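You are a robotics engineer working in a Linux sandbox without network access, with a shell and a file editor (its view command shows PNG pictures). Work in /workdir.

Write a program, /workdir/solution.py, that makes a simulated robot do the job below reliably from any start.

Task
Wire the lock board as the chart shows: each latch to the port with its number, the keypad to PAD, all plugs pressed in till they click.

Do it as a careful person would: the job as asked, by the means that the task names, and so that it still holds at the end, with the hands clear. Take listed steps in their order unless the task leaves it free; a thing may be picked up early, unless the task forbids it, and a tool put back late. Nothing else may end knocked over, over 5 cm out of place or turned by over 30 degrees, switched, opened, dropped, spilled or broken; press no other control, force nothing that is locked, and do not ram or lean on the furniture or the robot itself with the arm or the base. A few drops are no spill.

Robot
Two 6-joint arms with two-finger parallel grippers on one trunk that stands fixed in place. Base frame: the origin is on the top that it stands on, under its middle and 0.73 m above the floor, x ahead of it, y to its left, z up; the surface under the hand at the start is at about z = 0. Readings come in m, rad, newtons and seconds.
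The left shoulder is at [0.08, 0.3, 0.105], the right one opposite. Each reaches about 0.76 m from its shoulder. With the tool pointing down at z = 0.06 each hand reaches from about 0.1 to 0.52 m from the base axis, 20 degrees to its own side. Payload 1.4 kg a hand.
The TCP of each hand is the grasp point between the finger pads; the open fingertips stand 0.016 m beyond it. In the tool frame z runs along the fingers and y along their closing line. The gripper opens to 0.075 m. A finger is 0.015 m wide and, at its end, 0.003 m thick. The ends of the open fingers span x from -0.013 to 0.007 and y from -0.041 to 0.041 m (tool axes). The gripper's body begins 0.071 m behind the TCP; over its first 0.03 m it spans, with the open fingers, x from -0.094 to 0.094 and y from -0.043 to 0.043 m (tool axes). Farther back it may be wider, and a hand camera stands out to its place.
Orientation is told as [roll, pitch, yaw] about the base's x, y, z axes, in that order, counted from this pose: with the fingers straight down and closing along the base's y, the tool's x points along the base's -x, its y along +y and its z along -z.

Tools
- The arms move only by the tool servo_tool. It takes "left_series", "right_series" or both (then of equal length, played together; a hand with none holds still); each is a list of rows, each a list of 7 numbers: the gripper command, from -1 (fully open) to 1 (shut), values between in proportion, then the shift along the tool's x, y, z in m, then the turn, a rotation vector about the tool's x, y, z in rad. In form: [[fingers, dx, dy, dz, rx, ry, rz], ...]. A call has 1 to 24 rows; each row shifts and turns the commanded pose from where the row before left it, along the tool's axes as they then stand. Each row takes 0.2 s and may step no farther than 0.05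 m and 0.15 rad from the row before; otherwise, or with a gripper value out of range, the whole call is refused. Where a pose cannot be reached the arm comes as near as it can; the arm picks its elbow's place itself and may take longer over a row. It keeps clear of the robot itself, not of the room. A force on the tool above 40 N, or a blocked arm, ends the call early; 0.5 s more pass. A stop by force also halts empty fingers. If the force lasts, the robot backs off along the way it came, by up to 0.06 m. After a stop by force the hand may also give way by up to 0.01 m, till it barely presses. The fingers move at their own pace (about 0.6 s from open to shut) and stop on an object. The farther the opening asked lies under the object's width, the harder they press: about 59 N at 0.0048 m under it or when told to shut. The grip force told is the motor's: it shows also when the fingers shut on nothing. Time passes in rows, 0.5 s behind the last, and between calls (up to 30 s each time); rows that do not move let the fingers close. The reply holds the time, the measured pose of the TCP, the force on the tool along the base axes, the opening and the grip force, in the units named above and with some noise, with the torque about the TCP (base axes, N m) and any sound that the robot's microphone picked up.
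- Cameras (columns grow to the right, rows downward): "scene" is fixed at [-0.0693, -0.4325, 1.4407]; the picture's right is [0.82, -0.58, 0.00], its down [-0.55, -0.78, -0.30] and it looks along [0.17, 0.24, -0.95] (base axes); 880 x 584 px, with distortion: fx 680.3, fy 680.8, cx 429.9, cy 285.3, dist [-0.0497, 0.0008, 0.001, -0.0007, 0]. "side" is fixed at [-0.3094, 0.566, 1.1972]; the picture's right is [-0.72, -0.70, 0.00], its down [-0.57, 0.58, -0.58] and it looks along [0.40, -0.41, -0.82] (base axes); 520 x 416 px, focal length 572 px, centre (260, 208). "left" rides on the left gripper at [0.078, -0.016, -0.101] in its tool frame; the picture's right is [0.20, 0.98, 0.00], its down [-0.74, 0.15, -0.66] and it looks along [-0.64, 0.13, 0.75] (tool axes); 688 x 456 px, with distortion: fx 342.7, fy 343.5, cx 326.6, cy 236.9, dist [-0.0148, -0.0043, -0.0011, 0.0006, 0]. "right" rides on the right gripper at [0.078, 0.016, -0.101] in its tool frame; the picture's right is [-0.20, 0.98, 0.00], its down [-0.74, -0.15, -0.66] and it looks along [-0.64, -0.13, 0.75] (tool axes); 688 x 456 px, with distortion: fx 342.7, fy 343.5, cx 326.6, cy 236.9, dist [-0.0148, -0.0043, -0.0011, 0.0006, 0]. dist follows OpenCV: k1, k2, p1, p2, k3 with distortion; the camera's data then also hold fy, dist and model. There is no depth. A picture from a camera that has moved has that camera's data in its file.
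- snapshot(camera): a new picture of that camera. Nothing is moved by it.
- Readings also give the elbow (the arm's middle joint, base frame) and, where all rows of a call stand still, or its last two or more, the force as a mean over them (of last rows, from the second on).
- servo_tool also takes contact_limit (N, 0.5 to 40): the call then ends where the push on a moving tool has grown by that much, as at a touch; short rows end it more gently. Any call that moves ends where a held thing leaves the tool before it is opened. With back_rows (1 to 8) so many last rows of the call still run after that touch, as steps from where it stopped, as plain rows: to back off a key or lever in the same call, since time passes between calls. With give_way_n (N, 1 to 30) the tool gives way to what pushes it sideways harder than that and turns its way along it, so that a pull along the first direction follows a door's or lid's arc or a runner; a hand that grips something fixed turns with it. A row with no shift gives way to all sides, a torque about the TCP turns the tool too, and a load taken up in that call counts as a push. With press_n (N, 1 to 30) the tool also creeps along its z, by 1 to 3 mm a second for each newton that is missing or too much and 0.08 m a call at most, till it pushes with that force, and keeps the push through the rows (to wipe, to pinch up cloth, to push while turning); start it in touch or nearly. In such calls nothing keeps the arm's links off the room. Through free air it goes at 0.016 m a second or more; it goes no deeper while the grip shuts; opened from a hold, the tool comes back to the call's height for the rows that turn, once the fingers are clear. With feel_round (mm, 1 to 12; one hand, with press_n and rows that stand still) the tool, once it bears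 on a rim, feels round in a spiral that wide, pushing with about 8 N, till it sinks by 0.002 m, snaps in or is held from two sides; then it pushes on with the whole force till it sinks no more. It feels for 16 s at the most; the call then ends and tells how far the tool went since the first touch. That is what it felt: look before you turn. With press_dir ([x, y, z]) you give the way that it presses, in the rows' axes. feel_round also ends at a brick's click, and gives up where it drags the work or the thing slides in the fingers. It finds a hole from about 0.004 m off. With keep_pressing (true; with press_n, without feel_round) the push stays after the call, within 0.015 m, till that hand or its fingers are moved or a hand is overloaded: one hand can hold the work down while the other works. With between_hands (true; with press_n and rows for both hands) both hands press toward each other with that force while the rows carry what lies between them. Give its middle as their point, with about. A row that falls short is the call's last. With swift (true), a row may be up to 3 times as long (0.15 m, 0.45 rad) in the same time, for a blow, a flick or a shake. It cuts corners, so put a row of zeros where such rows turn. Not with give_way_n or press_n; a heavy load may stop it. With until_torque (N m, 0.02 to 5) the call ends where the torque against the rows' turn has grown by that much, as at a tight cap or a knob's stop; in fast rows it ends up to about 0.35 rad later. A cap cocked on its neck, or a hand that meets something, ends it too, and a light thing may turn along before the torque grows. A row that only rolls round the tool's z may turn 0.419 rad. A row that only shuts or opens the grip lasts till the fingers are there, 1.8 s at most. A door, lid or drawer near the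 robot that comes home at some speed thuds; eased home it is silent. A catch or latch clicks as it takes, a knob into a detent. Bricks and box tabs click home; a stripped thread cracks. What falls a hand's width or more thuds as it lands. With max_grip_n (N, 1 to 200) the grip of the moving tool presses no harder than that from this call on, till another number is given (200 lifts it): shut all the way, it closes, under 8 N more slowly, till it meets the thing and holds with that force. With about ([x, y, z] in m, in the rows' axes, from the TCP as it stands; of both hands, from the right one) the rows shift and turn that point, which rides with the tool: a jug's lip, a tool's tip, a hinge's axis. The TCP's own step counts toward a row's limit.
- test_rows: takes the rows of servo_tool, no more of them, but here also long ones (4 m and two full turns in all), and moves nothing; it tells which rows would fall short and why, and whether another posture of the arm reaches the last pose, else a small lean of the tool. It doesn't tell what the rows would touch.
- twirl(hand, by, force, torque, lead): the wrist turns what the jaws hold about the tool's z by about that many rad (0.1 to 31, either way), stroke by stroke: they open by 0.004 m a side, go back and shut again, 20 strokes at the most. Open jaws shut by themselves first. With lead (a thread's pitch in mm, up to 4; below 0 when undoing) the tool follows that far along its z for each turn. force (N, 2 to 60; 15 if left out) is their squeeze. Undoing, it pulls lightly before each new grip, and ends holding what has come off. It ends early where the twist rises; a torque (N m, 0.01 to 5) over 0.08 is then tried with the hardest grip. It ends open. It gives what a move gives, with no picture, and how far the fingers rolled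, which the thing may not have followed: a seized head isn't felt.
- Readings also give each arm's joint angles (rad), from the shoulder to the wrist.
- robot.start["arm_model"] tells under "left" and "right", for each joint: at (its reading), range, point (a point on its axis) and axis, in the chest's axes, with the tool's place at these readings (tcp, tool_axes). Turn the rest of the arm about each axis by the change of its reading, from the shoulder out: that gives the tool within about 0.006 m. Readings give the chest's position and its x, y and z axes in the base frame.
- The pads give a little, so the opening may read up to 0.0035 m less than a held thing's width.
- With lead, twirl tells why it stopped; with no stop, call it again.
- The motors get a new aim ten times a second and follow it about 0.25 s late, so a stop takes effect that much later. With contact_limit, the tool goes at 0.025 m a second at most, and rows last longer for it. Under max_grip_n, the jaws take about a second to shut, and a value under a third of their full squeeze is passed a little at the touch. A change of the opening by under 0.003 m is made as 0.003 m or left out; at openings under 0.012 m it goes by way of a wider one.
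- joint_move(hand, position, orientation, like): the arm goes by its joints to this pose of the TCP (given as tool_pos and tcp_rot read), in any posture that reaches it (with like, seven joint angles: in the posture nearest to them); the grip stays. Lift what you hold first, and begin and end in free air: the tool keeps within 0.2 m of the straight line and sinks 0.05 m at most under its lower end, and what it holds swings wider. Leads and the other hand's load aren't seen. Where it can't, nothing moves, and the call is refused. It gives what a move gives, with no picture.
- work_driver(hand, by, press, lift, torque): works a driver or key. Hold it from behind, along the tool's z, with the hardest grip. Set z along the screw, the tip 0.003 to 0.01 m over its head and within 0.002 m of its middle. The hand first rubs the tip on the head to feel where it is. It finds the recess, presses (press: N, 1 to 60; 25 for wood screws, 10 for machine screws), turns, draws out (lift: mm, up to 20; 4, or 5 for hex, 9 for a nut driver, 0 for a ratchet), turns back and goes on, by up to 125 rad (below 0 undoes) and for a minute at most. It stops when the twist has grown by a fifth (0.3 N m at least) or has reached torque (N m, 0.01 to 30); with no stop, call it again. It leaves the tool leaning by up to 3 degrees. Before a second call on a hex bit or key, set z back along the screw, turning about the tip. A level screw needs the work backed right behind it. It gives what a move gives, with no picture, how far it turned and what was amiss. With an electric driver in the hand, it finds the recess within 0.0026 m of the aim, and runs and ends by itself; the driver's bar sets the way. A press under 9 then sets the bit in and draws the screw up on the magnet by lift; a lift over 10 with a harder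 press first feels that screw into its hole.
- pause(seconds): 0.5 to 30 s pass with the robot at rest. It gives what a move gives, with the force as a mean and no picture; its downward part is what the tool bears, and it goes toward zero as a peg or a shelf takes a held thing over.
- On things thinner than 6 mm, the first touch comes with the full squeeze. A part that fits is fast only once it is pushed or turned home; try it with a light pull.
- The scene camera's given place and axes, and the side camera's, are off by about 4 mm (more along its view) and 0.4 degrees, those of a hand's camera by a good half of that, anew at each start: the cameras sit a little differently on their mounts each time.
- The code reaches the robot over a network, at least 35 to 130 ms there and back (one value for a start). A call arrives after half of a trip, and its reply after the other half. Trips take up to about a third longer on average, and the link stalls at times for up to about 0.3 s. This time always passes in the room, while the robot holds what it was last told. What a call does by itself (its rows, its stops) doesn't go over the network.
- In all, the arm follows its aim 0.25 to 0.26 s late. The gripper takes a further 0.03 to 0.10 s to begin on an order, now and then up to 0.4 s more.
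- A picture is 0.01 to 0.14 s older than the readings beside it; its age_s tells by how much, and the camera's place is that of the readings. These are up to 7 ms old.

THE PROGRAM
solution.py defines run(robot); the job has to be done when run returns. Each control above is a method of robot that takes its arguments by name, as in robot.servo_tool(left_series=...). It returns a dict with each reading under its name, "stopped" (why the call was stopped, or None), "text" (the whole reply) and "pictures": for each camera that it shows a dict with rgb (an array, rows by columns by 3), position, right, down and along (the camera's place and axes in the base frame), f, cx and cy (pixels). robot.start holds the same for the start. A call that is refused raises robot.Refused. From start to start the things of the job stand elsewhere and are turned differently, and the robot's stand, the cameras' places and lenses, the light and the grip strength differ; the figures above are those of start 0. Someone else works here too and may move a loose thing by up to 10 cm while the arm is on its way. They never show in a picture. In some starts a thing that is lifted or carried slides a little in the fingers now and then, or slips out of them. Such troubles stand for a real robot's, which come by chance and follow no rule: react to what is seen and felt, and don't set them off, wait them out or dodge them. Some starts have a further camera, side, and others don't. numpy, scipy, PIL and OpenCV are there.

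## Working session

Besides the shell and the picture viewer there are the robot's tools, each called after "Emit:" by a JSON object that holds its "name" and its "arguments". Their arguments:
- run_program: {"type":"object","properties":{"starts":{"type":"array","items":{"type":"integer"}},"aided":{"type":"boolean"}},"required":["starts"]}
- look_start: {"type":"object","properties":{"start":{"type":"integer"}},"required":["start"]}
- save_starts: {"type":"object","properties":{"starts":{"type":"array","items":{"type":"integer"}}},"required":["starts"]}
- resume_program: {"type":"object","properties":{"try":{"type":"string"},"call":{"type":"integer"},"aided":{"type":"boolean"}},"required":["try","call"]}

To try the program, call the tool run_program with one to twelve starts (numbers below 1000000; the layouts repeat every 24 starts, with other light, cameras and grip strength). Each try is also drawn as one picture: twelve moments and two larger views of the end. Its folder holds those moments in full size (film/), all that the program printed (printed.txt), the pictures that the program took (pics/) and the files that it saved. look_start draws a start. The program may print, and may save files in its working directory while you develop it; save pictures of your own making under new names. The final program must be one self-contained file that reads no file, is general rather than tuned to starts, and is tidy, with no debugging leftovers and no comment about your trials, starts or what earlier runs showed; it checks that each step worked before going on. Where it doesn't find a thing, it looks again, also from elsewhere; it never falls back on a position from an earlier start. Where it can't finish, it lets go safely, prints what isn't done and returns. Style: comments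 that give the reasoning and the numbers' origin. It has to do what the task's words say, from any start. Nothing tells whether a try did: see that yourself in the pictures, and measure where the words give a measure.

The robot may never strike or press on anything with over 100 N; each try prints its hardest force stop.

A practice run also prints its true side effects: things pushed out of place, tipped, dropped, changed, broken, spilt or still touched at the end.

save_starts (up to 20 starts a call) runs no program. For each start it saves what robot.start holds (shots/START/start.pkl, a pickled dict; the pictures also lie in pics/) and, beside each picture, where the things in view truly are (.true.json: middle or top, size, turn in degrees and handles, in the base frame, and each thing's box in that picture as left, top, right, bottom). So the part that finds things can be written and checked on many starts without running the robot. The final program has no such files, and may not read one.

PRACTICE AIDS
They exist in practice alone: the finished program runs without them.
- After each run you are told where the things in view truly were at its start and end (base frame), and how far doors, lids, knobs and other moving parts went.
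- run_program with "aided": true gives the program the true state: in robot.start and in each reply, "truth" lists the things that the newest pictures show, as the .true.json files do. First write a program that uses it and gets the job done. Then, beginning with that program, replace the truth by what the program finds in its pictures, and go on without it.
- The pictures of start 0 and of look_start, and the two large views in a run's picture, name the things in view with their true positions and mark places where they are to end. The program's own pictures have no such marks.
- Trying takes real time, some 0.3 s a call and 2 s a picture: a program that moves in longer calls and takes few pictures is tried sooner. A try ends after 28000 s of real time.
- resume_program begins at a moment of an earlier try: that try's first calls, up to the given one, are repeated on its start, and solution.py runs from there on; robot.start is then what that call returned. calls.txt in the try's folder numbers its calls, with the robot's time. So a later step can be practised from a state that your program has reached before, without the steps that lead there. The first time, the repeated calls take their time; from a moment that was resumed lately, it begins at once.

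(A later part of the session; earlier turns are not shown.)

```bash
cd /workdir; wc -l src/*; cat src/70_job.py
```

```text
   138 src/10_base.py
   305 src/20_plate.py
   287 src/30_plug.py
    69 src/33_cord.py
    58 src/35_fingers.py
   251 src/40_arm.py
   218 src/50_room.py
   172 src/60_plan.py
   578 src/70_job.py
    10 src/90_run.py
  2086 total
# ---------------------------------------------------------------------------
# The job
# ---------------------------------------------------------------------------

HIGH, LOW = 0.16, 0.10          # the TCP's height on its way: over the cords, or with a lead that is tied
SURE = 0.6                      # the share of a plug's outline that has to agree; a cord reaches 0.57
HARD = 13                       # the cost from which a way to a socket is better avoided; 8 is usual
TRIES = 12                      # for each socket
LIGHT_GRIP = 1.5                # N: holds a plug, yet lets 2 to 4 N at its nose turn it


def off_ray(view, through, point):
    """How far a point lies from the line of sight through another."""
    return norm(np.cross(point - view.t, through - view.t)) / norm(through - view.t)


def among(place, places):
    return any(norm(place - other) < 0.015 for other in places)


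def around(*places):
    return np.vstack([place + ring(0.035, 0)[::2] for place in places])


class Job:
    def __init__(self, robot):
        self.robot = robot
        self.arms = {hand: Arm(robot, hand) for hand in SIDE}
        self.room = None
        self.active = None          # the arm that is away from its rest
        self.spots = []             # where the scene camera sees red or blue that no hand has looked at
        self.spares = []            # the unused leads' plugs, as they lay when the last lead was taken
        self.taken_from = None      # the pose at which the plug in the hand was taken
        self.sighted = set()        # the hands that have found themselves by the plate
        self.tries = dict.fromkeys(SOCKETS, 0)
        self.laid_out = set()       # the sockets for which a free end has been laid out

    # -- getting about

    def prepare(self):
        """Find the plate and clear the view."""
        self.room = Room(find_plate(self.robot.start["pictures"])[0], self.arms)
        for arm in sorted(self.arms.values(), key=lambda arm: -self.room.route(arm, self.room.rest(arm), HIGH)[1]):
            self.park(arm)
        pictures = self.robot.snapshot(camera="scene")["pictures"]
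        self.room.plate, score = find_plate({**self.robot.start["pictures"], **pictures})
        if score < PLATE_MATCH:
            raise Setback("the lock board is not in sight")
        self.room.chart = find_chart(View(pictures["scene"]), self.room.plate)
        self.note_spots(View(pictures["scene"]))

    def overview(self):
        return View(self.robot.snapshot(camera="scene")["pictures"]["scene"])

    def note_spots(self, view):
        self.spots = []
        for kind in SHAPE:
            depth = cv2.distanceTransform((view.colour(kind) > 0).astype(np.uint8), cv2.DIST_L2, 5)
            rows, cols = np.nonzero((depth >= cv2.dilate(depth, np.ones((5, 5)))) & (depth > 1.9) & (depth < 7))
            if len(rows):
                rays = view.rays(np.c_[cols, rows])
                places = view.t + rays * (0.007 - view.t[2]) / rays[:, 2:]
                self.spots += [(kind, place) for place in places if self.room.on_bench(place)]

    def travel(self, arm, pose, height):
        goal = arm.joints_for(*pose)
        arm.check_reach([goal])
        self.go(arm, goal, height)

    def go(self, arm, goal, height):
        joints, gap = self.room.route(arm, goal, height)
        if gap < 0:
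            # No lean clears that line, so go by way of the rest, where the arm is drawn in.
            between = self.room.rest(arm)
            between[0] = arm.q[0]
            arm.through(self.room.route(arm, between, height)[0])
            joints, _ = self.room.route(arm, goal, height)
        arm.through(joints)

    def park(self, arm):
        arm.open_to(FULL_OPENING)
        self.go(arm, self.room.rest(arm), HIGH)

    def use(self, arm):
        """Only one arm is out at a time. Before its first work it finds itself by the plate."""
        if self.active not in (None, arm):
            self.park(self.active)
        self.active = arm
        earlier = []
        while arm.hand not in self.sighted:
            _, pose, ray = self.room.viewpoint(arm, around(self.room.plate.point(-20, 50 * SIDE[arm.hand])), earlier)
            if pose is None or len(earlier) > 4:
                raise Setback(f"the {arm.hand} hand does not see the plate")
            earlier.append(ray)
            self.travel(arm, pose, HIGH)
            if arm.sight_plate(arm.picture(), self.room.plate):
                self.sighted.add(arm.hand)

    def look(self, arm):
        view = arm.picture()
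        arm.sight_plate(view, self.room.plate)
        return view

    # -- finding plugs

    def look_at(self, points, earlier):
        """A picture of those points by the hand that gets there best, from a new side."""
        options = [(*self.room.viewpoint(arm, points, earlier), arm) for arm in self.arms.values()]
        _, pose, ray, arm = min(options, key=lambda option: option[0] + 1.5 * (option[3] is not self.active))
        if pose is None:
            return None
        earlier.append(ray)
        self.use(arm)
        arm.open_to(FULL_OPENING)
        self.travel(arm, pose, HIGH)
        return self.look(arm)

    def loose_in(self, view, kind, centre, radius, height=0.012):
        """The plugs near `centre` that are in no socket."""
        seated = [plug.place for plug in self.room.seated.values() if plug.kind == kind]

        def wanted(place):
            return norm(place - centre) < radius and all(off_ray(view, place, other) > 0.009 for other in seated)

        return [plug for plug in plugs_in(view, kind, wanted, self.room.ground_at, height)
                if plug.quality > SURE and -0.015 < plug.place[2] < 0.1 and self.room.on_bench(plug.place)
                and not among(plug.place, seated)]

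    def remember(self, view, kind, centre, radius):
        """Bring the list of loose plugs up to date for the part of the bench that the view shows well."""
        def shown(place):
            return (norm(place - centre) < radius and norm(place - view.t) < 0.42
                    and view.shows(place + 0.02 * CORNERS * [1, 1, 0]).all())

        def better(new):
            """A partly hidden plug may seem to stand on end; then an earlier, clearer fit counts."""
            same = [old for old in self.room.loose if old.kind == kind and off_ray(view, new.place, old.place) < 0.01]
            return new if new.flat else max([new, *same], key=lambda plug: plug.quality)

        found = [better(new) for new in self.loose_in(view, kind, centre, radius)]
        self.room.loose = [old for old in self.room.loose if old.kind != kind or not shown(old.place)
                           and all(norm(old.place - new.place) > 0.025 for new in found)] + found
        self.spots = [(colour, place) for colour, place in self.spots if colour != kind or not shown(place)]

    def best_of(self, plugs, socket):
        """Cost, Planner and Grasp: the cheapest way to get one of the plugs into the socket."""
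        plate, best = self.room.plate, (np.inf, None, None)
        hole = plate.point(*SOCKETS[socket])
        for plug in sorted(plugs, key=lambda plug: norm(plug.place - hole)):
            # A plug that is left behind near the chart tends to be dragged against it.
            left = max([plate.local(other.place)[0] - 75 for other in plugs if are_mates(plug, other)] + [0])
            for arm in self.arms.values():
                extra = 12 * norm(plug.place - hole) + 0.06 * left + 0.5 * (arm is not self.active)
                planner = Planner(self.room, arm, plug.kind, socket, plug.place)
                cost, grasp = planner.grasp(plug, best[0] - extra)
                best = min(best, (cost + extra, planner, grasp), key=first)
        return best

    def find_spare(self, kind, socket):
        """Planner and Grasp for the best plug of an unused lead."""
        plate, hole = self.room.plate, self.room.plate.point(*SOCKETS[socket])
        side = np.sign(SOCKETS[socket][1])
        beside = [plate.point(x, s * y, -11) for s in (side, -side) for y in (290, 460) for x in (-200, 0)]
        earlier = []
        for search in range(2 + len(beside)):
            if search == 1:
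                self.rest()
                self.note_spots(self.overview())
            while True:
                spots = [place for colour, place in self.spots
                         if colour == kind and (search > 0 or plate.local(place)[1] * side > 0)]
                if not spots:
                    break
                near = min(spots, key=lambda place: norm(place - hole))
                group = [place for place in spots if norm(place - near) < 0.2]
                target = (np.min(group, 0) + np.max(group, 0)) / 2
                view = self.look_at(np.array(group), [])
                self.spots = [spot for spot in self.spots if spot[1] is not near]
                if view:
                    self.remember(view, kind, target, 0.3)
            view = self.look_at(around(beside[search - 2]), earlier) if search > 1 else None
            if view:
                self.remember(view, kind, beside[search - 2], 0.3)
            best = self.best_of([plug for plug in self.room.loose if plug.kind == kind], socket)
            if best[1]:
                return best[1:]
        raise Setback(f"no {kind} lead is in reach for {socket}")

    def follow_cord(self, anchor):
        """The free plug on the cord of a seated one, or None."""
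        def near(place):
            return norm(place - anchor.place) < 0.34

        kind, views, earlier, stale = anchor.kind, [], [], list(self.room.loose)
        spares = [plug.place for plug in self.spares if plug.kind == kind and near(plug.place)]
        # The free end has trailed along from where the lead lay, and mostly ends within 0.2 m.
        back = (anchor.source - anchor.place) * [1, 1, 0]
        points = around(anchor.place, anchor.place + 0.04 * UP + 0.06 * anchor.trail,
                        anchor.place * [1, 1, 0] + back * 0.18 / max(norm(back), 0.18))
        for looks in range(6):
            view = self.look_at(points, earlier)
            if view:
                views = views[-2:] + [view]
                self.remember(view, kind, anchor.place, 0.36)
            if len(views) < 2:
                continue
            ends = [plug for plug in self.room.loose if plug.kind == kind and near(plug.place)]
            cord, misfits = trace_cord(views, self.room.plate, anchor, ends)
            # The right end mostly misfits by 0.3 to 1, any other by far more than 1.5.
            fitting = [end for end, misfit in zip(ends, misfits) if misfit < 1.2]
            if len(fitting) == 1:
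                return fitting[0]
            # Where much of the cord is hidden, the trace fails. But if the unused leads are seen to
            # lie as before, the one other plug is the end; one of those plugs may have been this lead's.
            seen = [plug for plug in ends if plug not in stale]
            others = [plug for plug in seen
                      if not among(plug.place, spares) and not any(are_mates(plug, other) for other in ends)]
            unsure = [place for place in spares if not among(place, [plug.place for plug in seen])]
            unsure += [place for colour, place in self.spots if colour == kind and near(place)]
            if len(others) == 1 and len(unsure) <= (looks > 3):
                return others[0]
            if others and looks % 2:
                points = around(anchor.place, *unsure, *[plug.place for plug in others])
            else:
                points = around(*cord[::12], cord[-1])
        return None

    def track(self, view, plug):
        """The same plug in a new picture."""
        if plug in self.room.seated.values():
            return plug
        others = [other.place for other in self.room.loose if other is not plug]
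        seen = [either_side(view, refine_plug(view, plug.kind, plug.pose, plug.flat, plug.ground))]
        if seen[0].quality < 0.78:
            seen += [new for new in self.loose_in(view, plug.kind, plug.place, 0.06, plug.place[2] - plug.ground)
                     if all(norm(new.place - other) > min(0.015, norm(new.place - plug.place)) for other in others)]
        new = max(seen, key=lambda new: new.quality - 4 * norm(new.place - plug.place))
        self.room.loose = [other for other in self.room.loose if other is not plug]
        if new.quality < 0.5:
            raise Setback("the plug is no longer where it was")
        self.room.loose.append(new)
        return new

    # -- handling a plug

    def approach(self, planner, grasp):
        """Close in on a plug with a new look at each stage; gives the Grasp as revised, and its pose."""
        arm, plug = planner.arm, grasp.plug
        self.use(arm)
        arm.open_to(PICK_OPENINGS[0])
        self.travel(arm, backed(grasp.pose(plug), 0.055), HIGH)
        near = 0                                # how many looks were taken from just over the plug
        for looks in range(8):
            plug = self.track(self.look(arm), plug)
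            if not looks or not grasp.suits(plug):
                grasp = planner.grasp(plug, near=grasp.axes)[1] or grasp
            if not grasp.suits(plug):
                raise Setback("the plug can't be taken as it lies")
            pose = grasp.pose(plug)
            turn = norm(rot_vector(arm.pose[1].T @ pose[1]))
            off = norm((pose[1].T @ (arm.at(GRIP) - pose[0]) - GRIP)[:2]) + 0.015 * turn
            if off > (0.016 if near else 0.025) or turn > 0.6:
                arm.move(backed(arm.pose, 0.02))
                self.travel(arm, backed(pose, 0.055), LOW)
                near = 0
            elif near and off < grasp.opening / 2 - 0.0085 + 0.002 * (near - 1):
                return grasp, pose
            else:
                arm.open_to(grasp.opening)
                arm.move(*[backed(pose, by) for by in ((0.018,) if near else (0.03, 0.018))], step=0.012)
                near += 1
        raise Setback("the plug keeps moving")

    def pick(self, planner, grasp):
        """Take a plug and lift it, out of its socket if it is in one; gives it as held."""
        arm, room = planner.arm, self.room
        grasp, pose = self.approach(planner, grasp)
        seated = grasp.plug in room.seated.values()
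        arm.move(backed(pose, 0.007), pose, step=0.008)
        arm.settle(pose, GRIP, 0.002, 1)
        # A finger that meets something fixed at full speed strikes it hard; under 8 N they shut slowly.
        arm.open_to(0)
        for squeeze in (7, 15, 30, 200) if seated else (7, 200):
            arm.wait(max_grip_n=squeeze)
        self.check_grip(arm)
        room.loose = [other for other in room.loose
< truncated lines 299-307 >
...socket at about 9 N, and is heard to."""
        for force in (10, 15):
            arm.bear([shifted(pose, 0.012 * UP)], grasp.held.tip, force * UP, 4)
            if "pop" in arm.heard:
                arm.heard = ""
                self.room.seated = {socket: plug for socket, plug in self.room.seated.items() if plug is not grasp.plug}
                return
        raise Setback("the plug does not come out")

    @staticmethod
    def check_grip(arm):
        """The body's sides measure 14 and 15 mm; a cord that is caught with it adds more."""
        if not 0.0132 < arm.span < 0.0156:
            raise Setback("the fingers hold no plug by its body")

    def see_held(self, arm, guess, shift=0.003, turn=0.2, standing=False):
        """The plug in the fingers. If a cord hides it, a hand that is free rises and swivels for another look."""
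        for swivel in (0,) if standing else (0, 0.5):
            if swivel:
                p, R = shifted(arm.pose, 0.025 * UP)
                arm.move((p, R))
                arm.through([max((arm.joints_for(p, rot_z(by) @ R) for by in (swivel, -swivel)), key=joint_margin)])
            self.check_grip(arm)
            view = self.look(arm).seen_from(arm.mount)
            held, quality = fit_held(view, guess, shift, turn)
            if quality < 0.6:
                held, quality = max((held, quality), fit_held(view, guess, 0.009, 0.7), key=lambda fit: fit[1])
            if quality > 0.4:
                return held
        raise Setback("the plug sits badly in the fingers")

    def turn(self, arm, turn, height):
        """Turn the plug in the fingers against a wall, step by step; gives it as then held."""
        self.travel(arm, shifted(turn.pose(turn.held, turn.held, 0.004), 0.022 * UP), height)
        held, force = self.see_held(arm, turn.held), 4.0
        for _ in range(7):
            left = turn.sense * (held.angle - turn.angle)
            # The farther the plug has slid, the less the pads hold it, and a last step may push it out.
            if left < np.radians(6 if norm(held.place - GRIP) < 0.007 else 14) or force > 10:
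                break
            aim = turned(held, held.angle - turn.sense * left / np.ceil(left / np.radians(25)))
            start = turn.pose(held, aim, 0.004)
            arm.move(shifted(start, 0.016 * UP), start, step=0.012, max_grip_n=LIGHT_GRIP)
            arm.settle(start, held.tip, 0.002, 2)
            arm.bear([turn.pose(held, aim), turn.pose(aim, aim)], held.tip, force * turn.way)
            # The wall hides the plug's front, so the look is taken over it.
            clear = shifted(arm.pose, -0.003 * turn.way)
            arm.move(clear, shifted(clear, 0.018 * UP))
            held = self.see_held(arm, turned(held, (held.angle + 2 * aim.angle) / 3), 0.004, 0.35)
            # A step that falls short by a radian's 30 mm at the hand lacks 9 N, at the arm's 0.3 N/mm.
            force += 7 * turn.sense * (held.angle - aim.angle)
        if left > np.radians(20):
            self.room.failed.append(arm.pose)
        arm.move(shifted(arm.pose, 0.012 * UP), max_grip_n=200)
        return held

    def gauged(self, arm, held):
        """The plug that stands on the board's level, seen anew.

        A picture tells the line of sight to it well but its distance only to 1.5 mm. Weighed
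        against the arm's 0.7 mm in height, a tip that seems 1 mm too high is 1 mm farther off.
        """
        held = self.see_held(arm, held, standing=True)
        sight, down = (held.place - arm.mount[1]) / norm(held.place - arm.mount[1]), -arm.pose[1][2]
        high = np.clip(arm.at(held.tip)[2] - TOP, -0.006, 0.006)
        return held.at(held.place + high * (sight + (1 - sight @ down) * down), held.angle)

    def enter(self, arm, held, facing, hole, aside):
        """Stand the plug beside the socket, then on it, each time corrected by the last miss.

        Gives the plug as held once its tip has sunk into the socket's mouth, else None.
        """
        pose = upright_pose(held, facing, hole + aside)
        landing, above = arm.joints_for(*pose), arm.joints_for(*shifted(pose, 0.014 * UP))
        arm.check_reach([landing, above])
        descent = landing - above
        arm.land(landing, descent, held.tip)
        held, aim = self.gauged(arm, held), hole
        # What is left in doubt is mostly the distance from the camera, so the search runs that way.
        search = iter([(-2.5, 0), (2.5, 0), (0, 2.2), (0, -2.2), (-4.5, 0), (4.5, 0)] * 2)
        for attempt in range(9):
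            goal = arm.joints_for(*upright_pose(held, facing, np.r_[aim[:2], arm.at(held.tip)[2]]))
            arm.check_reach([goal])
            landing = landing + goal - arm.q
            arm.land(landing, descent, held.tip)
            self.look(arm)
            tip = arm.at(held.tip)
            if tip[2] < TOP - 0.0009 and norm((tip - hole)[:2]) < 0.006:
                return held
            if norm((tip - aim)[:2]) < 0.0013:
                aim = hole + rot_z(facing)[:, :2] @ next(search) / 1000
        return None

    def push(self, arm, held, facing, hole):
        """Push the plug home in steps of force; tells whether it clicked."""
        clicks = arm.heard.count("snap")
        # A plug snaps in at 15 to 22 N, 9 mm deep; from about 27 N on it slides in the fingers.
        for force in (18, 26):
            # The jolt of the click may set off the stop at 40 N, which does no harm.
            with contextlib.suppress(Setback):
                arm.bear([upright_pose(held, facing, hole - 0.009 * UP)], held.tip, -force * UP, 6)
            if arm.heard.count("snap") > clicks:
                break
        arm.send([(arm.command + arm.q) / 2, arm.q])
        return arm.heard.count("snap") > clicks

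    def insert(self, arm, socket, held, facing, height):
        hole = self.room.plate.point(*SOCKETS[socket])
        # The flat to touch lies clear of the socket: beside a round one, along a blue one, off the keys.
        aside = 0.009 * heading(facing + np.pi / 2) if held.kind == "red" else 0.014 * self.room.plate.R[:, 0]
        self.travel(arm, upright_pose(held, facing, hole + aside + 0.03 * UP), height)
        for side in (1, -1, 1):
            held = self.see_held(arm, held)
            entered = self.enter(arm, held, facing, hole, side * aside)
            if entered and self.push(arm, entered, facing, hole):
                return
            arm.move(shifted(arm.pose, 0.02 * UP), step=0.005)
        raise Setback(f"the plug does not click into {socket}")

    def release(self, arm):
        arm.open_to(RELEASE_OPENING)
        for _ in range(3):
            arm.wait(2, max_grip_n=200)
            if arm.opening > 0.022:
                break
        self.taken_from = None
        arm.move(shifted(arm.pose, 0.02 * UP), backed(shifted(arm.pose, 0.02 * UP), 0.025), step=0.015)
        # A cord may be looped round the fingers. It slips off as they rise, but not once they are wide open.
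        arm.through([self.room.raised(arm, HIGH - 0.02)])

    def end_cost(self, kind, place, hole, socket):
        """The cost of bringing a free end into `socket` that has trailed to `place` from the plug in `hole`."""
        x, y, _ = place - hole
        return self.best_of([Plug(kind, lying(*place[:2], np.arctan2(y, x), place[2] + 0.007))], socket)[0]

    def trails_badly(self, planner, socket):
        """Whether a lead from afar would leave its free end hard to take; that trails 0.15 to 0.2 m behind."""
        back = (planner.source - planner.hole) * [1, 1, 0]
        return norm(back) > 0.25 and any(
            self.end_cost(planner.kind, planner.hole * [1, 1, 0] + far * back / norm(back), planner.hole, socket) > HARD
            for far in (0.15, 0.2))

    def laying(self, planner, socket):
        """A good place to let the free end down for `socket`, and the joint angles that do so; or None."""
        (places, clear), hole, options = self.room.open_ground(), planner.hole, []
        goal, far = self.room.plate.point(*SOCKETS[socket]), np.linalg.norm((places - hole)[:, :2], axis=1)
        # The plug comes down within about 40 mm of the aim. A cord that gets caught on its way pulls plugs out.
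        worth = np.minimum(clear, 0.05) - [self.room.detour(hole + 0.013 * UP, place, goal + 0.013 * UP) / 2 for place in places]
        worth[(far < 0.11) | (far > 0.19)] = -1
        for _ in range(8):
            k = worth.argmax()
            # The lead hangs 0.27 m long: it passes over the other cords from 0.39 m and lies down from 0.25 m.
            joints = self.room.hanging(planner.arm, places[k], (0.39, 0.32, 0.25))
            if joints:
                options.append((min(self.end_cost(planner.kind, places[k], hole, socket), 20) - 150 * worth[k], places[k], joints))
            worth[np.linalg.norm(places - places[k], axis=1) < 0.05] = -1
        return min(options, key=first)[1:] if options else None

    def lay_out(self, tied, socket):
        """For a free end that is out of sight or reach: pull the lead out of `tied`, lay it out and plug it in again."""
        _, planner, grasp = self.best_of([self.room.seated[tied]], tied)
        laying = planner and self.laying(planner, socket)
        if not laying:
            raise Setback(f"the lead in {tied} can't be laid out")
        self.seat(planner, tied, self.pick(planner, grasp), LOW, laying)

    def connect(self, kind, socket, other):
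        """Put a plug into the socket: the free end of the lead in the socket `other`, or else a new lead's."""
        if other in self.room.seated:
            end = self.follow_cord(self.room.seated[other]) if self.tries[socket] % 4 else None
            cost, planner, grasp = self.best_of([end] if end else [], socket)
            # A grasp that barely fits is worth the risk only once the lead has been laid out.
            if cost > (2 * HARD if socket in self.laid_out else HARD):
                self.laid_out.add(socket)
                self.room.loose = [plug for plug in self.room.loose if plug is not end]
                self.lay_out(other, socket)
            else:
                self.seat(planner, socket, self.pick(planner, grasp), LOW)
        else:
            planner, grasp = self.find_spare(kind, socket)
            held = self.pick(planner, grasp)
            self.spares = list(self.room.loose)
            self.seat(planner, socket, held, HIGH, self.trails_badly(planner, other) and self.laying(planner, other))

    def seat(self, planner, socket, held, height, laying=None):
        """Turn the held plug upright, lay the lead out if that is asked for, and push the plug home."""
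        arm, kind = planner.arm, planner.kind
        planner.obstacles = self.room.obstacles(arm)
        for turns in itertools.count():
            _, turn, facing = planner.way(held)
            if facing is None or turn and turns == 3:
                raise Setback("the plug can't be pushed in as it is held")
            if turn is None:
                break
            held = self.turn(arm, turn, height)
            height = LOW
        if laying:
            planner.source, joints = laying
            self.go(arm, joints[0], 0.39)
            arm.wait(8)                         # till the lead stops swinging
            arm.ramp(joints[1:], [4, 4])
            facing, height = planner.insertion(held)[1], LOW
        self.insert(arm, socket, held, facing, height)
        seated = Plug(kind, (tool_axes(facing), planner.hole + SHAPE[kind].half[2] * UP))
        seated.trail, seated.source = -heading(facing), planner.source
        self.room.seated[socket], self.room.failed, self.taken_from = seated, [], None
        self.release(arm)

    # -- the work as a whole

    def inspect(self):
        """Look at the seated plugs, and strike off those that three looks do not find home."""
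        for arm in self.arms.values():
            arm.heard = ""
        unseen = list(self.room.seated)
        while unseen:
            socket, earlier = unseen[0], []
            while socket in unseen and len(earlier) < 3:
                places = np.array([self.room.seated[other].place for other in unseen])
                near = np.linalg.norm(places - places[0], axis=1) < (0.01 if earlier else 0.17)
                view = self.look_at(around(*places[near]), earlier)
                if view is None:
                    raise Setback(f"no hand can look at {socket}")
                unseen = [other for other in unseen if not stands(view, self.room.seated[other])]
            if socket in unseen:
                print("The plug has come out of", socket)
                unseen.remove(socket)
                del self.room.seated[socket]

    def rest(self):
        if self.active:
            self.park(self.active)
        self.active = None

    def put_back(self):
        """Bring a plug that the hand still holds down to where it was taken."""
        arm, pose, self.taken_from = self.active, self.taken_from, None
        if pose:
            self.spots += [(kind, pose[0]) for kind in SHAPE]
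        if pose and arm.opening > 0.005:
            arm.wait(max_grip_n=200)
            self.travel(arm, backed(pose, 0.055), LOW)
            arm.move(backed(pose, 0.02))

    def attempt(self, step, *args):
        """Do a step. If anything goes wrong in it, free the hand, so that the work can go on."""
        try:
            step(*args)
        except Exception as why:
            print("Setback:", why)
            self.recover()

    def recover(self):
        if self.active:
            self.room.failed.append(self.active.pose)
            for step in (self.put_back, lambda: self.release(self.active)):
                with contextlib.suppress(Setback, self.robot.Refused):
                    step()

    def next_step(self):
        """Kind of lead, socket, and the socket for its other end; a begun lead goes first."""
        seated = self.room.seated
        for kind, a, b in sorted(WIRING, key=lambda lead: not any(end in seated for end in lead[1:])):
            # A lead that will not go in by one end is begun by the other.
            for socket, other in sorted(((a, b), (b, a)), key=lambda ends: self.tries[ends[0]] // 4):
                if socket not in seated:
                    return kind, socket, other
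        return None

    def work(self):
        """Wire lead after lead until a last look finds all plugs home, or a socket has had its tries."""
        inspected = False
        while True:
            step = self.next_step()
            if any("pop" in arm.heard for arm in self.arms.values()) or not step and not inspected:
                self.attempt(self.inspect)
                inspected = True
            elif step and self.tries[step[1]] < TRIES:
                self.tries[step[1]] += 1
                self.attempt(self.connect, *step)
                inspected = False
            else:
                break
        self.attempt(self.rest)
```

```bash
cd /workdir; cat src/10_base.py src/20_plate.py src/90_run.py
```

```text
import contextlib
import copy
import itertools

import cv2
import numpy as np
from scipy.ndimage import map_coordinates
from scipy.spatial.distance import cdist
from scipy.spatial.transform import Rotation

# ---------------------------------------------------------------------------
# Rotations and the arms' kinematics
# ---------------------------------------------------------------------------

UP = np.array([0.0, 0.0, 1.0])
TOOL_DOWN = np.diag([-1.0, 1.0, -1.0])    # tool axes at roll = pitch = yaw = 0
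SIDE = {"left": 1, "right": -1}

# Joint ranges and link sizes are those of robot.start["arm_model"]; the third joint is a dummy.
# The elbow is straight at 0.24 rad, where the arm loses its hold on the tool, so it stays bent.
Q_LOW = np.array([-2.583, -1.536, -1.0, 0.4, -1.536, 0.035, -2.059])
Q_HIGH = np.array([3.019, 2.059, 1.0, 3.054, 1.536, 3.107, 2.059])
UPPER_ARM = 0.264
FOREARM = np.array([0.245, 0.0, 0.06])
WRIST_DROP = 0.074                        # from the wrist's pitch axis to its yaw axis
WRIST_TO_TCP = np.array([0.044, 0.0, 0.1663])


def rot_x(a):
    c, s = np.cos(a), np.sin(a)
    return np.array([[1, 0, 0], [0, c, -s], [0, s, c]])


def rot_y(a):
    c, s = np.cos(a), np.sin(a)
    return np.array([[c, 0, s], [0, 1, 0], [-s, 0, c]])


def rot_z(a):
    c, s = np.cos(a), np.sin(a)
    return np.array([[c, -s, 0], [s, c, 0], [0, 0, 1]])


def rot(vector):
    return cv2.Rodrigues(np.array(vector, float))[0]


def rot_vector(R):
    return Rotation.from_matrix(R).as_rotvec()


def norm(v):
    return float(np.linalg.norm(v))


def first(option):
    return option[0]


def heading(angle):
    return np.array([np.cos(angle), np.sin(angle), 0.0])


def tool_axes(facing, tilt=0.0):
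    """Fingers down, the camera's side of the hand toward the heading `facing`.

    A positive tilt swings the fingertips toward that heading and so raises the camera.
    """
    return rot_z(facing + np.pi) @ rot_y(tilt) @ TOOL_DOWN


def facing_of(R):
    return np.arctan2(R[0, 1], -R[1, 1])


def arm_base(hand):
    return np.array([0.06, 0.3 * SIDE[hand], 0.105])


def forward(hand, q):
    """TCP, tool axes and the joints' centres (shoulder, elbow, wrist pitch, wrist yaw)."""
    s = SIDE[hand]
    turn = rot_z(-s * q[0])
    fore = q[1] + q[3] - np.pi / 2
    wrist = turn @ rot_y(fore + q[4] - np.pi / 2)
    shoulder = arm_base(hand) + 0.02 * turn[:, 0]
    elbow = shoulder + turn @ rot_y(q[1])[:, 2] * UPPER_ARM
    pitch = elbow + turn @ rot_y(fore) @ FOREARM
    yaw = pitch - WRIST_DROP * wrist[:, 2]
    R = wrist @ rot_x(s * (q[5] - np.pi / 2)) @ rot_z(s * q[6]) @ TOOL_DOWN
    return yaw + R @ WRIST_TO_TCP, R, (shoulder, elbow, pitch, yaw)


def inverse(hand, p, R):
    """Joint angles (elbow up) for a pose, whatever their ranges; None if the arm is too short."""
    s = SIDE[hand]
    w = p - R @ WRIST_TO_TCP - arm_base(hand)
    azimuth = np.arctan2(w[1], w[0])
    M = rot_z(-azimuth) @ R @ TOOL_DOWN
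    pitch = np.arctan2(M[0, 2], M[2, 2])
    u = np.hypot(w[0], w[1]) + WRIST_DROP * np.sin(pitch) - 0.02
    v = w[2] + WRIST_DROP * np.cos(pitch)
    a, b, d = UPPER_ARM, norm(FOREARM), np.hypot(u, v)
    if not 0.05 < d < a + b - 0.001:
        return None
    q1 = np.arctan2(u, v) - np.arccos((a * a + d * d - b * b) / (2 * a * d))
    q3 = np.pi - np.arccos((a * a + b * b - d * d) / (2 * a * b)) + np.arctan2(FOREARM[2], FOREARM[0])
    return np.array([-s * azimuth, q1, 0.0, q3, pitch + np.pi - q1 - q3,
                     np.pi / 2 - s * np.arcsin(M[1, 2]), s * np.arctan2(M[1, 0], M[1, 1])])


def outreach(q):
    """How far the wrist is ahead of the arm's upright axis; on it, the arm can't follow the tool."""
    fore = q[1] + q[3] - np.pi / 2
    return 0.02 + UPPER_ARM * np.sin(q[1]) + rot_y(fore)[0] @ FOREARM + WRIST_DROP * np.cos(fore + q[4])


def joint_margin(q):
    return -1.0 if q is None else min(*(q - Q_LOW), *(Q_HIGH - q), 10 * (outreach(q) - 0.06))


def slope(function, x, step):
    """Jacobian by central differences; `step` is one number or one for each unknown."""
    step = np.broadcast_to(step, len(x))
    return np.array([(function(x + d) - function(x - d)) / (2 * h) for d, h in zip(np.diag(step), step)]).T


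def robust_fit(misfit, x0, spread, scale, start=None, rounds=6):
    """Gauss-Newton fit of x, a priori x0 +- spread, in which misfits beyond `scale` fade out."""
    x = np.array(x0 if start is None else start, float)
    spread = np.asarray(spread, float)
    for _ in range(rounds):
        e, J = misfit(x), slope(misfit, x, spread * 0.02) * spread
        w = 1 / (scale ** 2 + e ** 2)
        x += spread * np.linalg.solve(J.T @ (J * w[:, None]) + np.eye(len(x)), -J.T @ (w * e) - (x - x0) / spread)
    return x


# ---------------------------------------------------------------------------
# Pictures
# ---------------------------------------------------------------------------

class View:
    """A picture with its lens and the camera's pose (columns of R: right, down, along)."""

    def __init__(self, picture):
        self.rgb = np.ascontiguousarray(picture["rgb"])
        self.f = picture["f"]
        self.K = np.array([[self.f, 0, picture["cx"]], [0, picture.get("fy", self.f), picture["cy"]], [0, 0, 1.0]])
        self.dist = np.array(picture.get("dist", np.zeros(5)), float)
        u, _, vt = np.linalg.svd(np.array([picture[k] for k in ("right", "down", "along")]).T)
        self.R, self.t = u @ vt, np.array(picture["position"], float)
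        self.free = np.ones(self.rgb.shape[:2], np.float32)     # 0 where the hand hides the room
        self.cues = {}

    def seen_from(self, pose):
        view = copy.copy(self)
        view.R, view.t = pose
        return view

    def project(self, points, pose=None):
        R, t = pose or (self.R, self.t)
        Q = (np.asarray(points, float) - t) @ R
        z = np.maximum(Q[..., 2], 1e-3)
        x, y = np.clip(Q[..., 0] / z, -1.6, 1.6), np.clip(Q[..., 1] / z, -1.6, 1.6)
        k1, k2, p1, p2, k3 = self.dist
        r = x * x + y * y
        g = 1 + r * (k1 + r * (k2 + r * k3))
        uv = np.stack([self.K[0, 0] * (x * g + 2 * p1 * x * y + p2 * (r + 2 * x * x)) + self.K[0, 2],
                       self.K[1, 1] * (y * g + p1 * (r + 2 * y * y) + 2 * p2 * x * y) + self.K[1, 2]], -1)
        uv[Q[..., 2] < 1e-3] = -1e3
        return uv

    def rays(self, pixels):
        flat = cv2.undistortPoints(np.array(pixels, float).reshape(-1, 1, 2), self.K, self.dist).reshape(-1, 2)
        return np.c_[flat, np.ones(len(flat))] @ self.R.T

    def sample(self, image, points):
        return cv2.remap(image, self.project(points).astype(np.float32), None, cv2.INTER_LINEAR)

    def free_at(self, pixels):
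        return map_coordinates(self.free, [pixels[:, 1], pixels[:, 0]], order=0) > 0.5

    def shows(self, points):
        return self.free_at(self.project(np.reshape(points, (-1, 3))))

    def balanced(self):
        """The picture without its colour cast: bench and plate, which fill most of it, are grey."""
        if "grey" not in self.cues:
            image = cv2.GaussianBlur(self.rgb.astype(np.float32), (0, 0), 0.6)
            some = image[::6, ::6].reshape(-1, 3)
            level = some.mean(1)
            grey = some[(level > 60) & (np.ptp(some, axis=1) < 0.25 * level)]
            if len(grey) > 50:
                image /= np.median(grey / grey.mean(1, keepdims=True), 0)
            self.cues["grey"] = image
        return self.cues["grey"]

    def colour(self, kind):
        """+1 on red or blue, -1 off it, 0 where the hand hides the room."""
        if kind not in self.cues:
            share = colour_share(cv2.GaussianBlur(self.balanced(), (0, 0), 0.6), kind)
            self.cues[kind] = np.clip((share - 0.25) / 0.1, -1, 1)
        return np.where(self.free > 0, self.cues[kind], np.maximum(self.cues[kind], 0))


def colour_share(rgb, kind):
    """How red or blue a colour is, whatever the light; the last terms cancel yellow and teal."""
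    r, g, b = np.moveaxis(rgb, -1, 0)
    if kind == "red":
        return (r - g - np.maximum(g - b - 4, 0)) / (r + 7)
    return 1.6 * (b - g - 0.5 * np.maximum(2 * g - r - b, 0)) / (b + 7)


def hull(pixels):
    return cv2.convexHull(pixels.astype(np.float32), clockwise=False)[:, 0].astype(float)


def outside(polygon, pixels):
    """Distance of pixels outside a convex polygon; negative within."""
    edge = np.roll(polygon, -1, 0) - polygon
    normal = np.c_[edge[:, 1], -edge[:, 0]] / (np.linalg.norm(edge, axis=1)[:, None] + 1e-9)
    return (pixels @ normal.T - (polygon * normal).sum(1)).max(1)


def along_outline(polygon, spacing, corner):
    """Points along a convex polygon, `corner` pixels clear of its corners, with outward normals."""
    rows = [np.zeros((0, 4))]
    for a, b in zip(polygon, np.roll(polygon, -1, 0)):
        length = norm(b - a)
        d = (b - a) / max(length, 1e-9)
        rows += [np.r_[a + s * d, d[1], -d[0]][None] for s in np.arange(corner, min(length, 400) - corner, spacing)]
    rows = np.vstack(rows)
    return rows[:, :2], rows[:, 2:]


def profiles(image, points, normals, steps, order=1):
    at = points[:, None] + normals[:, None] * steps[:, None]
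    return map_coordinates(image, [at[..., 1], at[..., 0]], order=order)


def masked_match(image, mask, template, noise):
    """Normalised correlation over the unmasked pixels; 0 where most of the pattern is hidden."""
    def corr(a, b):
        return cv2.matchTemplate(a, b, cv2.TM_CCORR)

    T, I, ones = template - template.mean(), (image - image.mean()) * mask, np.ones_like(template)
    n, sum_i, sum_t = corr(mask, ones) + 1e-3, corr(I, ones), corr(mask, T)
    var_i = np.maximum(corr(I * I, ones) - sum_i ** 2 / n, 0)
    var_t = np.maximum(corr(mask, T * T) - sum_t ** 2 / n, 0)
    score = (corr(I, T) - sum_i * sum_t / n) / np.sqrt((var_i + n * noise ** 2) * var_t + 1e-3)
    return np.where(var_t > 0.55 * (T * T).sum(), score, 0)


def peak(score):
    """Row and column of the maximum to a fraction of a pixel, and its height (0 on the rim)."""
    i, j = np.unravel_index(score.argmax(), score.shape)
    if not (0 < i < score.shape[0] - 1 and 0 < j < score.shape[1] - 1):
        return i, j, 0.0

    def vertex(a, b, c):
        return 0.5 * (a - c) / min(a - 2 * b + c, -1e-9)

    return i + vertex(*score[i - 1:i + 2, j]), j + vertex(*score[i, j - 1:j + 2]), score[i, j]


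# ---------------------------------------------------------------------------
# The lock board
# ---------------------------------------------------------------------------
# Sizes in mm, measured on the part by photogrammetry. The origin lies midway between ports 2
# and 5, x toward the chart, y to the left. Board, latches and keypad end in one plane, TOP.

TOP = 0.018
PORT = {n: (42 - 42 * ((n - 1) % 3), 28 if n <= 3 else -28) for n in range(1, 7)}
LATCH = {n: (62 - 80 * ((n - 1) // 2), 150 if n % 2 else -150) for n in range(1, 7)}
PAD, KEYPAD = (-82, 0), (-165, -97)
SOCKETS = {"keypad": KEYPAD, "PAD": PAD, **{f"latch {n}": LATCH[n] for n in LATCH},
           **{f"port {n}": PORT[n] for n in PORT}}
# The blue lead may lie on the red ones, so it goes first. Far latches go before near ones,
# whose cords would arch in the hand's way.
WIRING = [("blue", "keypad", "PAD")] + [("red", f"latch {n}", f"port {n}") for n in (2, 4, 6, 1, 3, 5)]
# Boxes as centre x, y and half sizes.
PLATE_BOX = (-48, 0, 155, 225)
BOARD_BOX = (-9, 0, 95, 70)
KEYPAD_BOX = (-164.5, -135, 26.5, 55)
LATCH_BOX = {n: (x, 167 * np.sign(y), 26, 35) for n, (x, y) in LATCH.items()}
# The print's letters as strokes (right, down) in hundredths of their height.
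STROKES = {
    "1": [[-23, -27, 5, -41, 3, 41], [-23, 44, 28, 44]],
    "2": [[-24, -28, -14, -40, 3, -42, 18, -37, 24, -21, 17, -6, -16, 24, -28, 41, 26, 41]],
    "3": [[-24, -30, -12, -40, 3, -42, 19, -35, 23, -21, 9, -1, -3, -1, 10, -1, 25, 18, 20, 35, 1, 42,
           -16, 39, -26, 28]],
    "4": [[17, 45, 15, -44, -33, 22, 31, 25]],
    "5": [[22, -42, -21, -41, -23, -2, 3, -9, 20, -3, 27, 18, 19, 36, 3, 42, -13, 40, -25, 30]],
    "6": [[21, -33, 10, -41, -6, -41, -19, -31, -26, -5, -21, 27, -11, 39, 4, 42, 19, 35, 26, 18, 20, 0,
           7, -7, -17, -2, -22, 12]],
    "7": [[-23, -40, 24, -39, -1, 8, -9, 37]],
    "8": [[-5, -2, -14, -5, -22, -23, -16, -36, 0, -40, 15, -36, 23, -25, 12, -3, -15, 0, -25, 21, -18, 36,
           0, 41, 18, 36, 25, 20, 18, 6, 9, -3]],
    "9": [[-20, 32, -10, 38, 4, 39, 18, 30, 24, 9, 20, -26, 12, -37, -2, -40, -18, -35, -24, -17, -19, 0,
           -7, 7, 15, 3, 23, -12]],
    "0": [[-5, -39, -18, -31, -24, -1, -18, 33, 1, 41, 18, 32, 24, 2, 19, -30, 6, -39, -5, -39]],
    "P": [[-30, 40, -31, -41, 11, -40, 25, -33, 30, -19, 25, -1, 9, 6, -30, 7]],
    "A": [[-36, 41, 1, -46, 36, 42], [-24, 18, 24, 17]],
    "D": [[-32, 39, -33, -40, 6, -39, 27, -26, 33, 1, 25, 28, 6, 39, -35, 39]],
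}
MAP_X, MAP_Y, MAP_STEP = 130.0, 250.0, 0.4      # the drawing's upper left corner and pixel size
PLATE_MATCH = 0.24                              # the drawing's correlation with other things stays under this


def draw_plate():
    """The plate seen from above, and its landmarks as boxes that each hold a distinct pattern."""
    fine = MAP_STEP / 3
    image = np.full((round(360 / fine), round(500 / fine), 3), 125, np.uint8)
    marks = []

    def pixel(x, y):
        return round((MAP_Y - y) / fine) + 1, round((MAP_X - x) / fine) + 1

    def box(x, y, a, b, colour):
        cv2.rectangle(image, pixel(x + a, y + b), pixel(x - a, y - b), colour, -1)

    def disc(x, y, radius, colour):
        cv2.circle(image, pixel(x, y), round(radius / fine), colour, -1)

    def letter(name, x, y, height):
        for s in STROKES[name]:
            line = [pixel(x - v * height / 100, y - u * height / 100) for u, v in zip(s[::2], s[1::2])]
            cv2.polylines(image, [np.array(line)], False, (225,) * 3, round(0.186 * height / fine))

    black = (38,) * 3
    box(*PLATE_BOX, (195,) * 3)
    box(*BOARD_BOX, (40, 115, 58))
    box(*KEYPAD_BOX, (45,) * 3)
    box(71.7, 0, 9.5, 19.6, black)                          # the chip
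    for s in (1, -1):
        box(73, 49 * s, 6, 6.9, (200, 175, 115))            # gold pads
        marks += [(73, 49 * s, 10, 11), (71.7, 12 * s, 12.5, 12)]
    for n in range(1, 7):
        raised = {1: 0.5, 4: 0.75}.get(n, 0.0)              # these two stand a little high
        x, y = PORT[n]
        disc(x, y, 3.9, (140,) * 3)
        disc(x, y, 3.1, black)
        letter(str(n), x + raised, 54 * np.sign(y) + 0.27, 20)
        marks += [(x, y, 7, 7), (x, 54 * np.sign(y), 13, 11)]
        x, y = LATCH[n]
        box(*LATCH_BOX[n], (175,) * 3)
        disc(x, y, 3.1, black)
        box(x, 184 * np.sign(y), 14.7, 11.7, (40, 95, 108))
        letter(str(n), x + raised, 184 * np.sign(y) + 0.2, 24.6)
        marks += [(x, y, 7, 7), (x, 184 * np.sign(y), 17.5, 14.5)]
    for x, y in (PAD, KEYPAD):
        box(x, y, 7.2, 5.3, (150,) * 3)
        box(x, y, 6.4, 4.5, black)
        marks.append((x, y, 10.5, 8.5))
    for name, y in zip("PAD", (-25.2, -34.6, -46.6)):
        letter(name, -82, y, 11.5)
    marks.append((-82, -36, 9, 19))
    for n, name in enumerate("1234567890"):
        x, y = -153.2 - 21.8 * (n // 5), -120.8 - 14.48 * (n % 5)
        box(x, y - 0.3, 8.4, 6.1, (75,) * 3)
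        letter(name, x, y, 9.4 if n < 6 else 10)
        marks.append((x, y, 9.5, 7))
    return cv2.resize(image, None, fx=1 / 3, fy=1 / 3, interpolation=cv2.INTER_AREA), marks


PLATE_MAP, MARKS = draw_plate()
MARK_MAP = cv2.GaussianBlur(PLATE_MAP[..., 1].astype(np.float32), (0, 0), 1.0)


class Plate:
    """Where the plate stands in the base frame."""

    def __init__(self, x, y, yaw):
        self.origin, self.yaw, self.R = np.array([x, y, TOP]), yaw, rot_z(yaw)

    def point(self, x, y, z=0.0):
        return self.origin + np.stack(np.broadcast_arrays(x, y, z), -1) @ self.R.T / 1000

    def local(self, points):
        return (points - self.origin) @ self.R * 1000

    def marks_in(self, view, reach):
        """The landmarks found within `reach` mm of where they are expected: points and pixels."""
        grey = view.rgb[..., 1].astype(np.float32)
        leads = np.maximum(view.colour("red"), view.colour("blue")) > 0.2
        free = view.free * (1 - cv2.dilate(leads.astype(np.float32), np.ones((5, 5))))
        points, pixels = [], []
        for x, y, a, b in MARKS:
            if not view.shows(self.point(x, y))[0]:
                continue
            i, j, a, b, n = (round(v / MAP_STEP) for v in (MAP_X - x, MAP_Y - y, a, b, reach))
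            rows, cols = np.mgrid[i - a - n:i + a + n + 1, j - b - n:j + b + n + 1]
            grid = self.point(MAP_X - rows * MAP_STEP, MAP_Y - cols * MAP_STEP)
            mask = (view.sample(free, grid) > 0.99).astype(np.float32)
            di, dj, score = peak(masked_match(view.sample(grey, grid), mask,
                                              MARK_MAP[i - a:i + a + 1, j - b:j + b + 1], 4.0))
            if score > 0.7:
                points.append(self.point(x, y))
                pixels.append(view.project(self.point(x - (di - n) * MAP_STEP, y - (dj - n) * MAP_STEP)))
        return np.reshape(points, (-1, 3)), np.reshape(pixels, (-1, 2))


def plate_pattern(rgb):
    """Greenness and lightness against the surroundings; both bear shade and exposure."""
    level = np.log(rgb.astype(np.float32) + 12)
    pattern = np.dstack([1.5 * np.maximum(level[..., 1] - level[..., 0] - 0.1, 0), level.mean(2)])
    return pattern - cv2.GaussianBlur(pattern, (0, 0), 6)


def search_plate(views, centre, reach, turns):
    """The best match of the whole plate within `reach` (x, y) of `centre`, and its score."""
    step = 2.0
    small = cv2.resize(PLATE_MAP, None, fx=MAP_STEP / step, fy=MAP_STEP / step, interpolation=cv2.INTER_AREA)
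    template = plate_pattern(small)
    n, m = (round(r * 1000 / step) for r in reach)
    rows, cols = np.mgrid[-n:small.shape[0] + n, -m:small.shape[1] + m]
    edge = (step - MAP_STEP) / 2
    best = None, -1.0
    for yaw in turns:
        guess = Plate(centre[0], centre[1], yaw)
        grid = guess.point(MAP_X - edge - rows * step, MAP_Y - edge - cols * step)
        score = 0
        for view in views:
            seen = cv2.erode((view.sample(view.free, grid) > 0.99).astype(np.float32), np.ones((5, 5)))
            pattern = plate_pattern(view.sample(cv2.GaussianBlur(view.balanced(), (0, 0), 0.8), grid))
            score = score + cv2.matchTemplate(pattern * seen[..., None], template, cv2.TM_CCORR_NORMED)
        i, j, top = peak(score / len(views))
        if top > best[1]:
            best = Plate(*guess.point((n - i) * step, (m - j) * step)[:2], yaw), top
    return best


def find_plate(pictures):
    """The plate anywhere before the robot, and its score: from above, or else from the side."""
    best = None, -1.0
    for camera in ("scene", "side"):
        if camera in pictures and best[1] < PLATE_MATCH:
            found = search_plate([View(pictures[camera])], (0.4, 0.05), (0.15, 0.35), np.radians(np.arange(-12, 13, 2)))
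            best = max(best, found, key=lambda match: match[1])
    return best


def run(robot):
    job = Job(robot)
    try:
        job.prepare()
    except Setback as why:
        print("Nothing is wired:", why)
        return
    job.work()
    missing = [socket for socket in SOCKETS if socket not in job.room.seated]
    print("Not done: no plug is home in " + ", ".join(missing) if missing else "All plugs have clicked home.")
```

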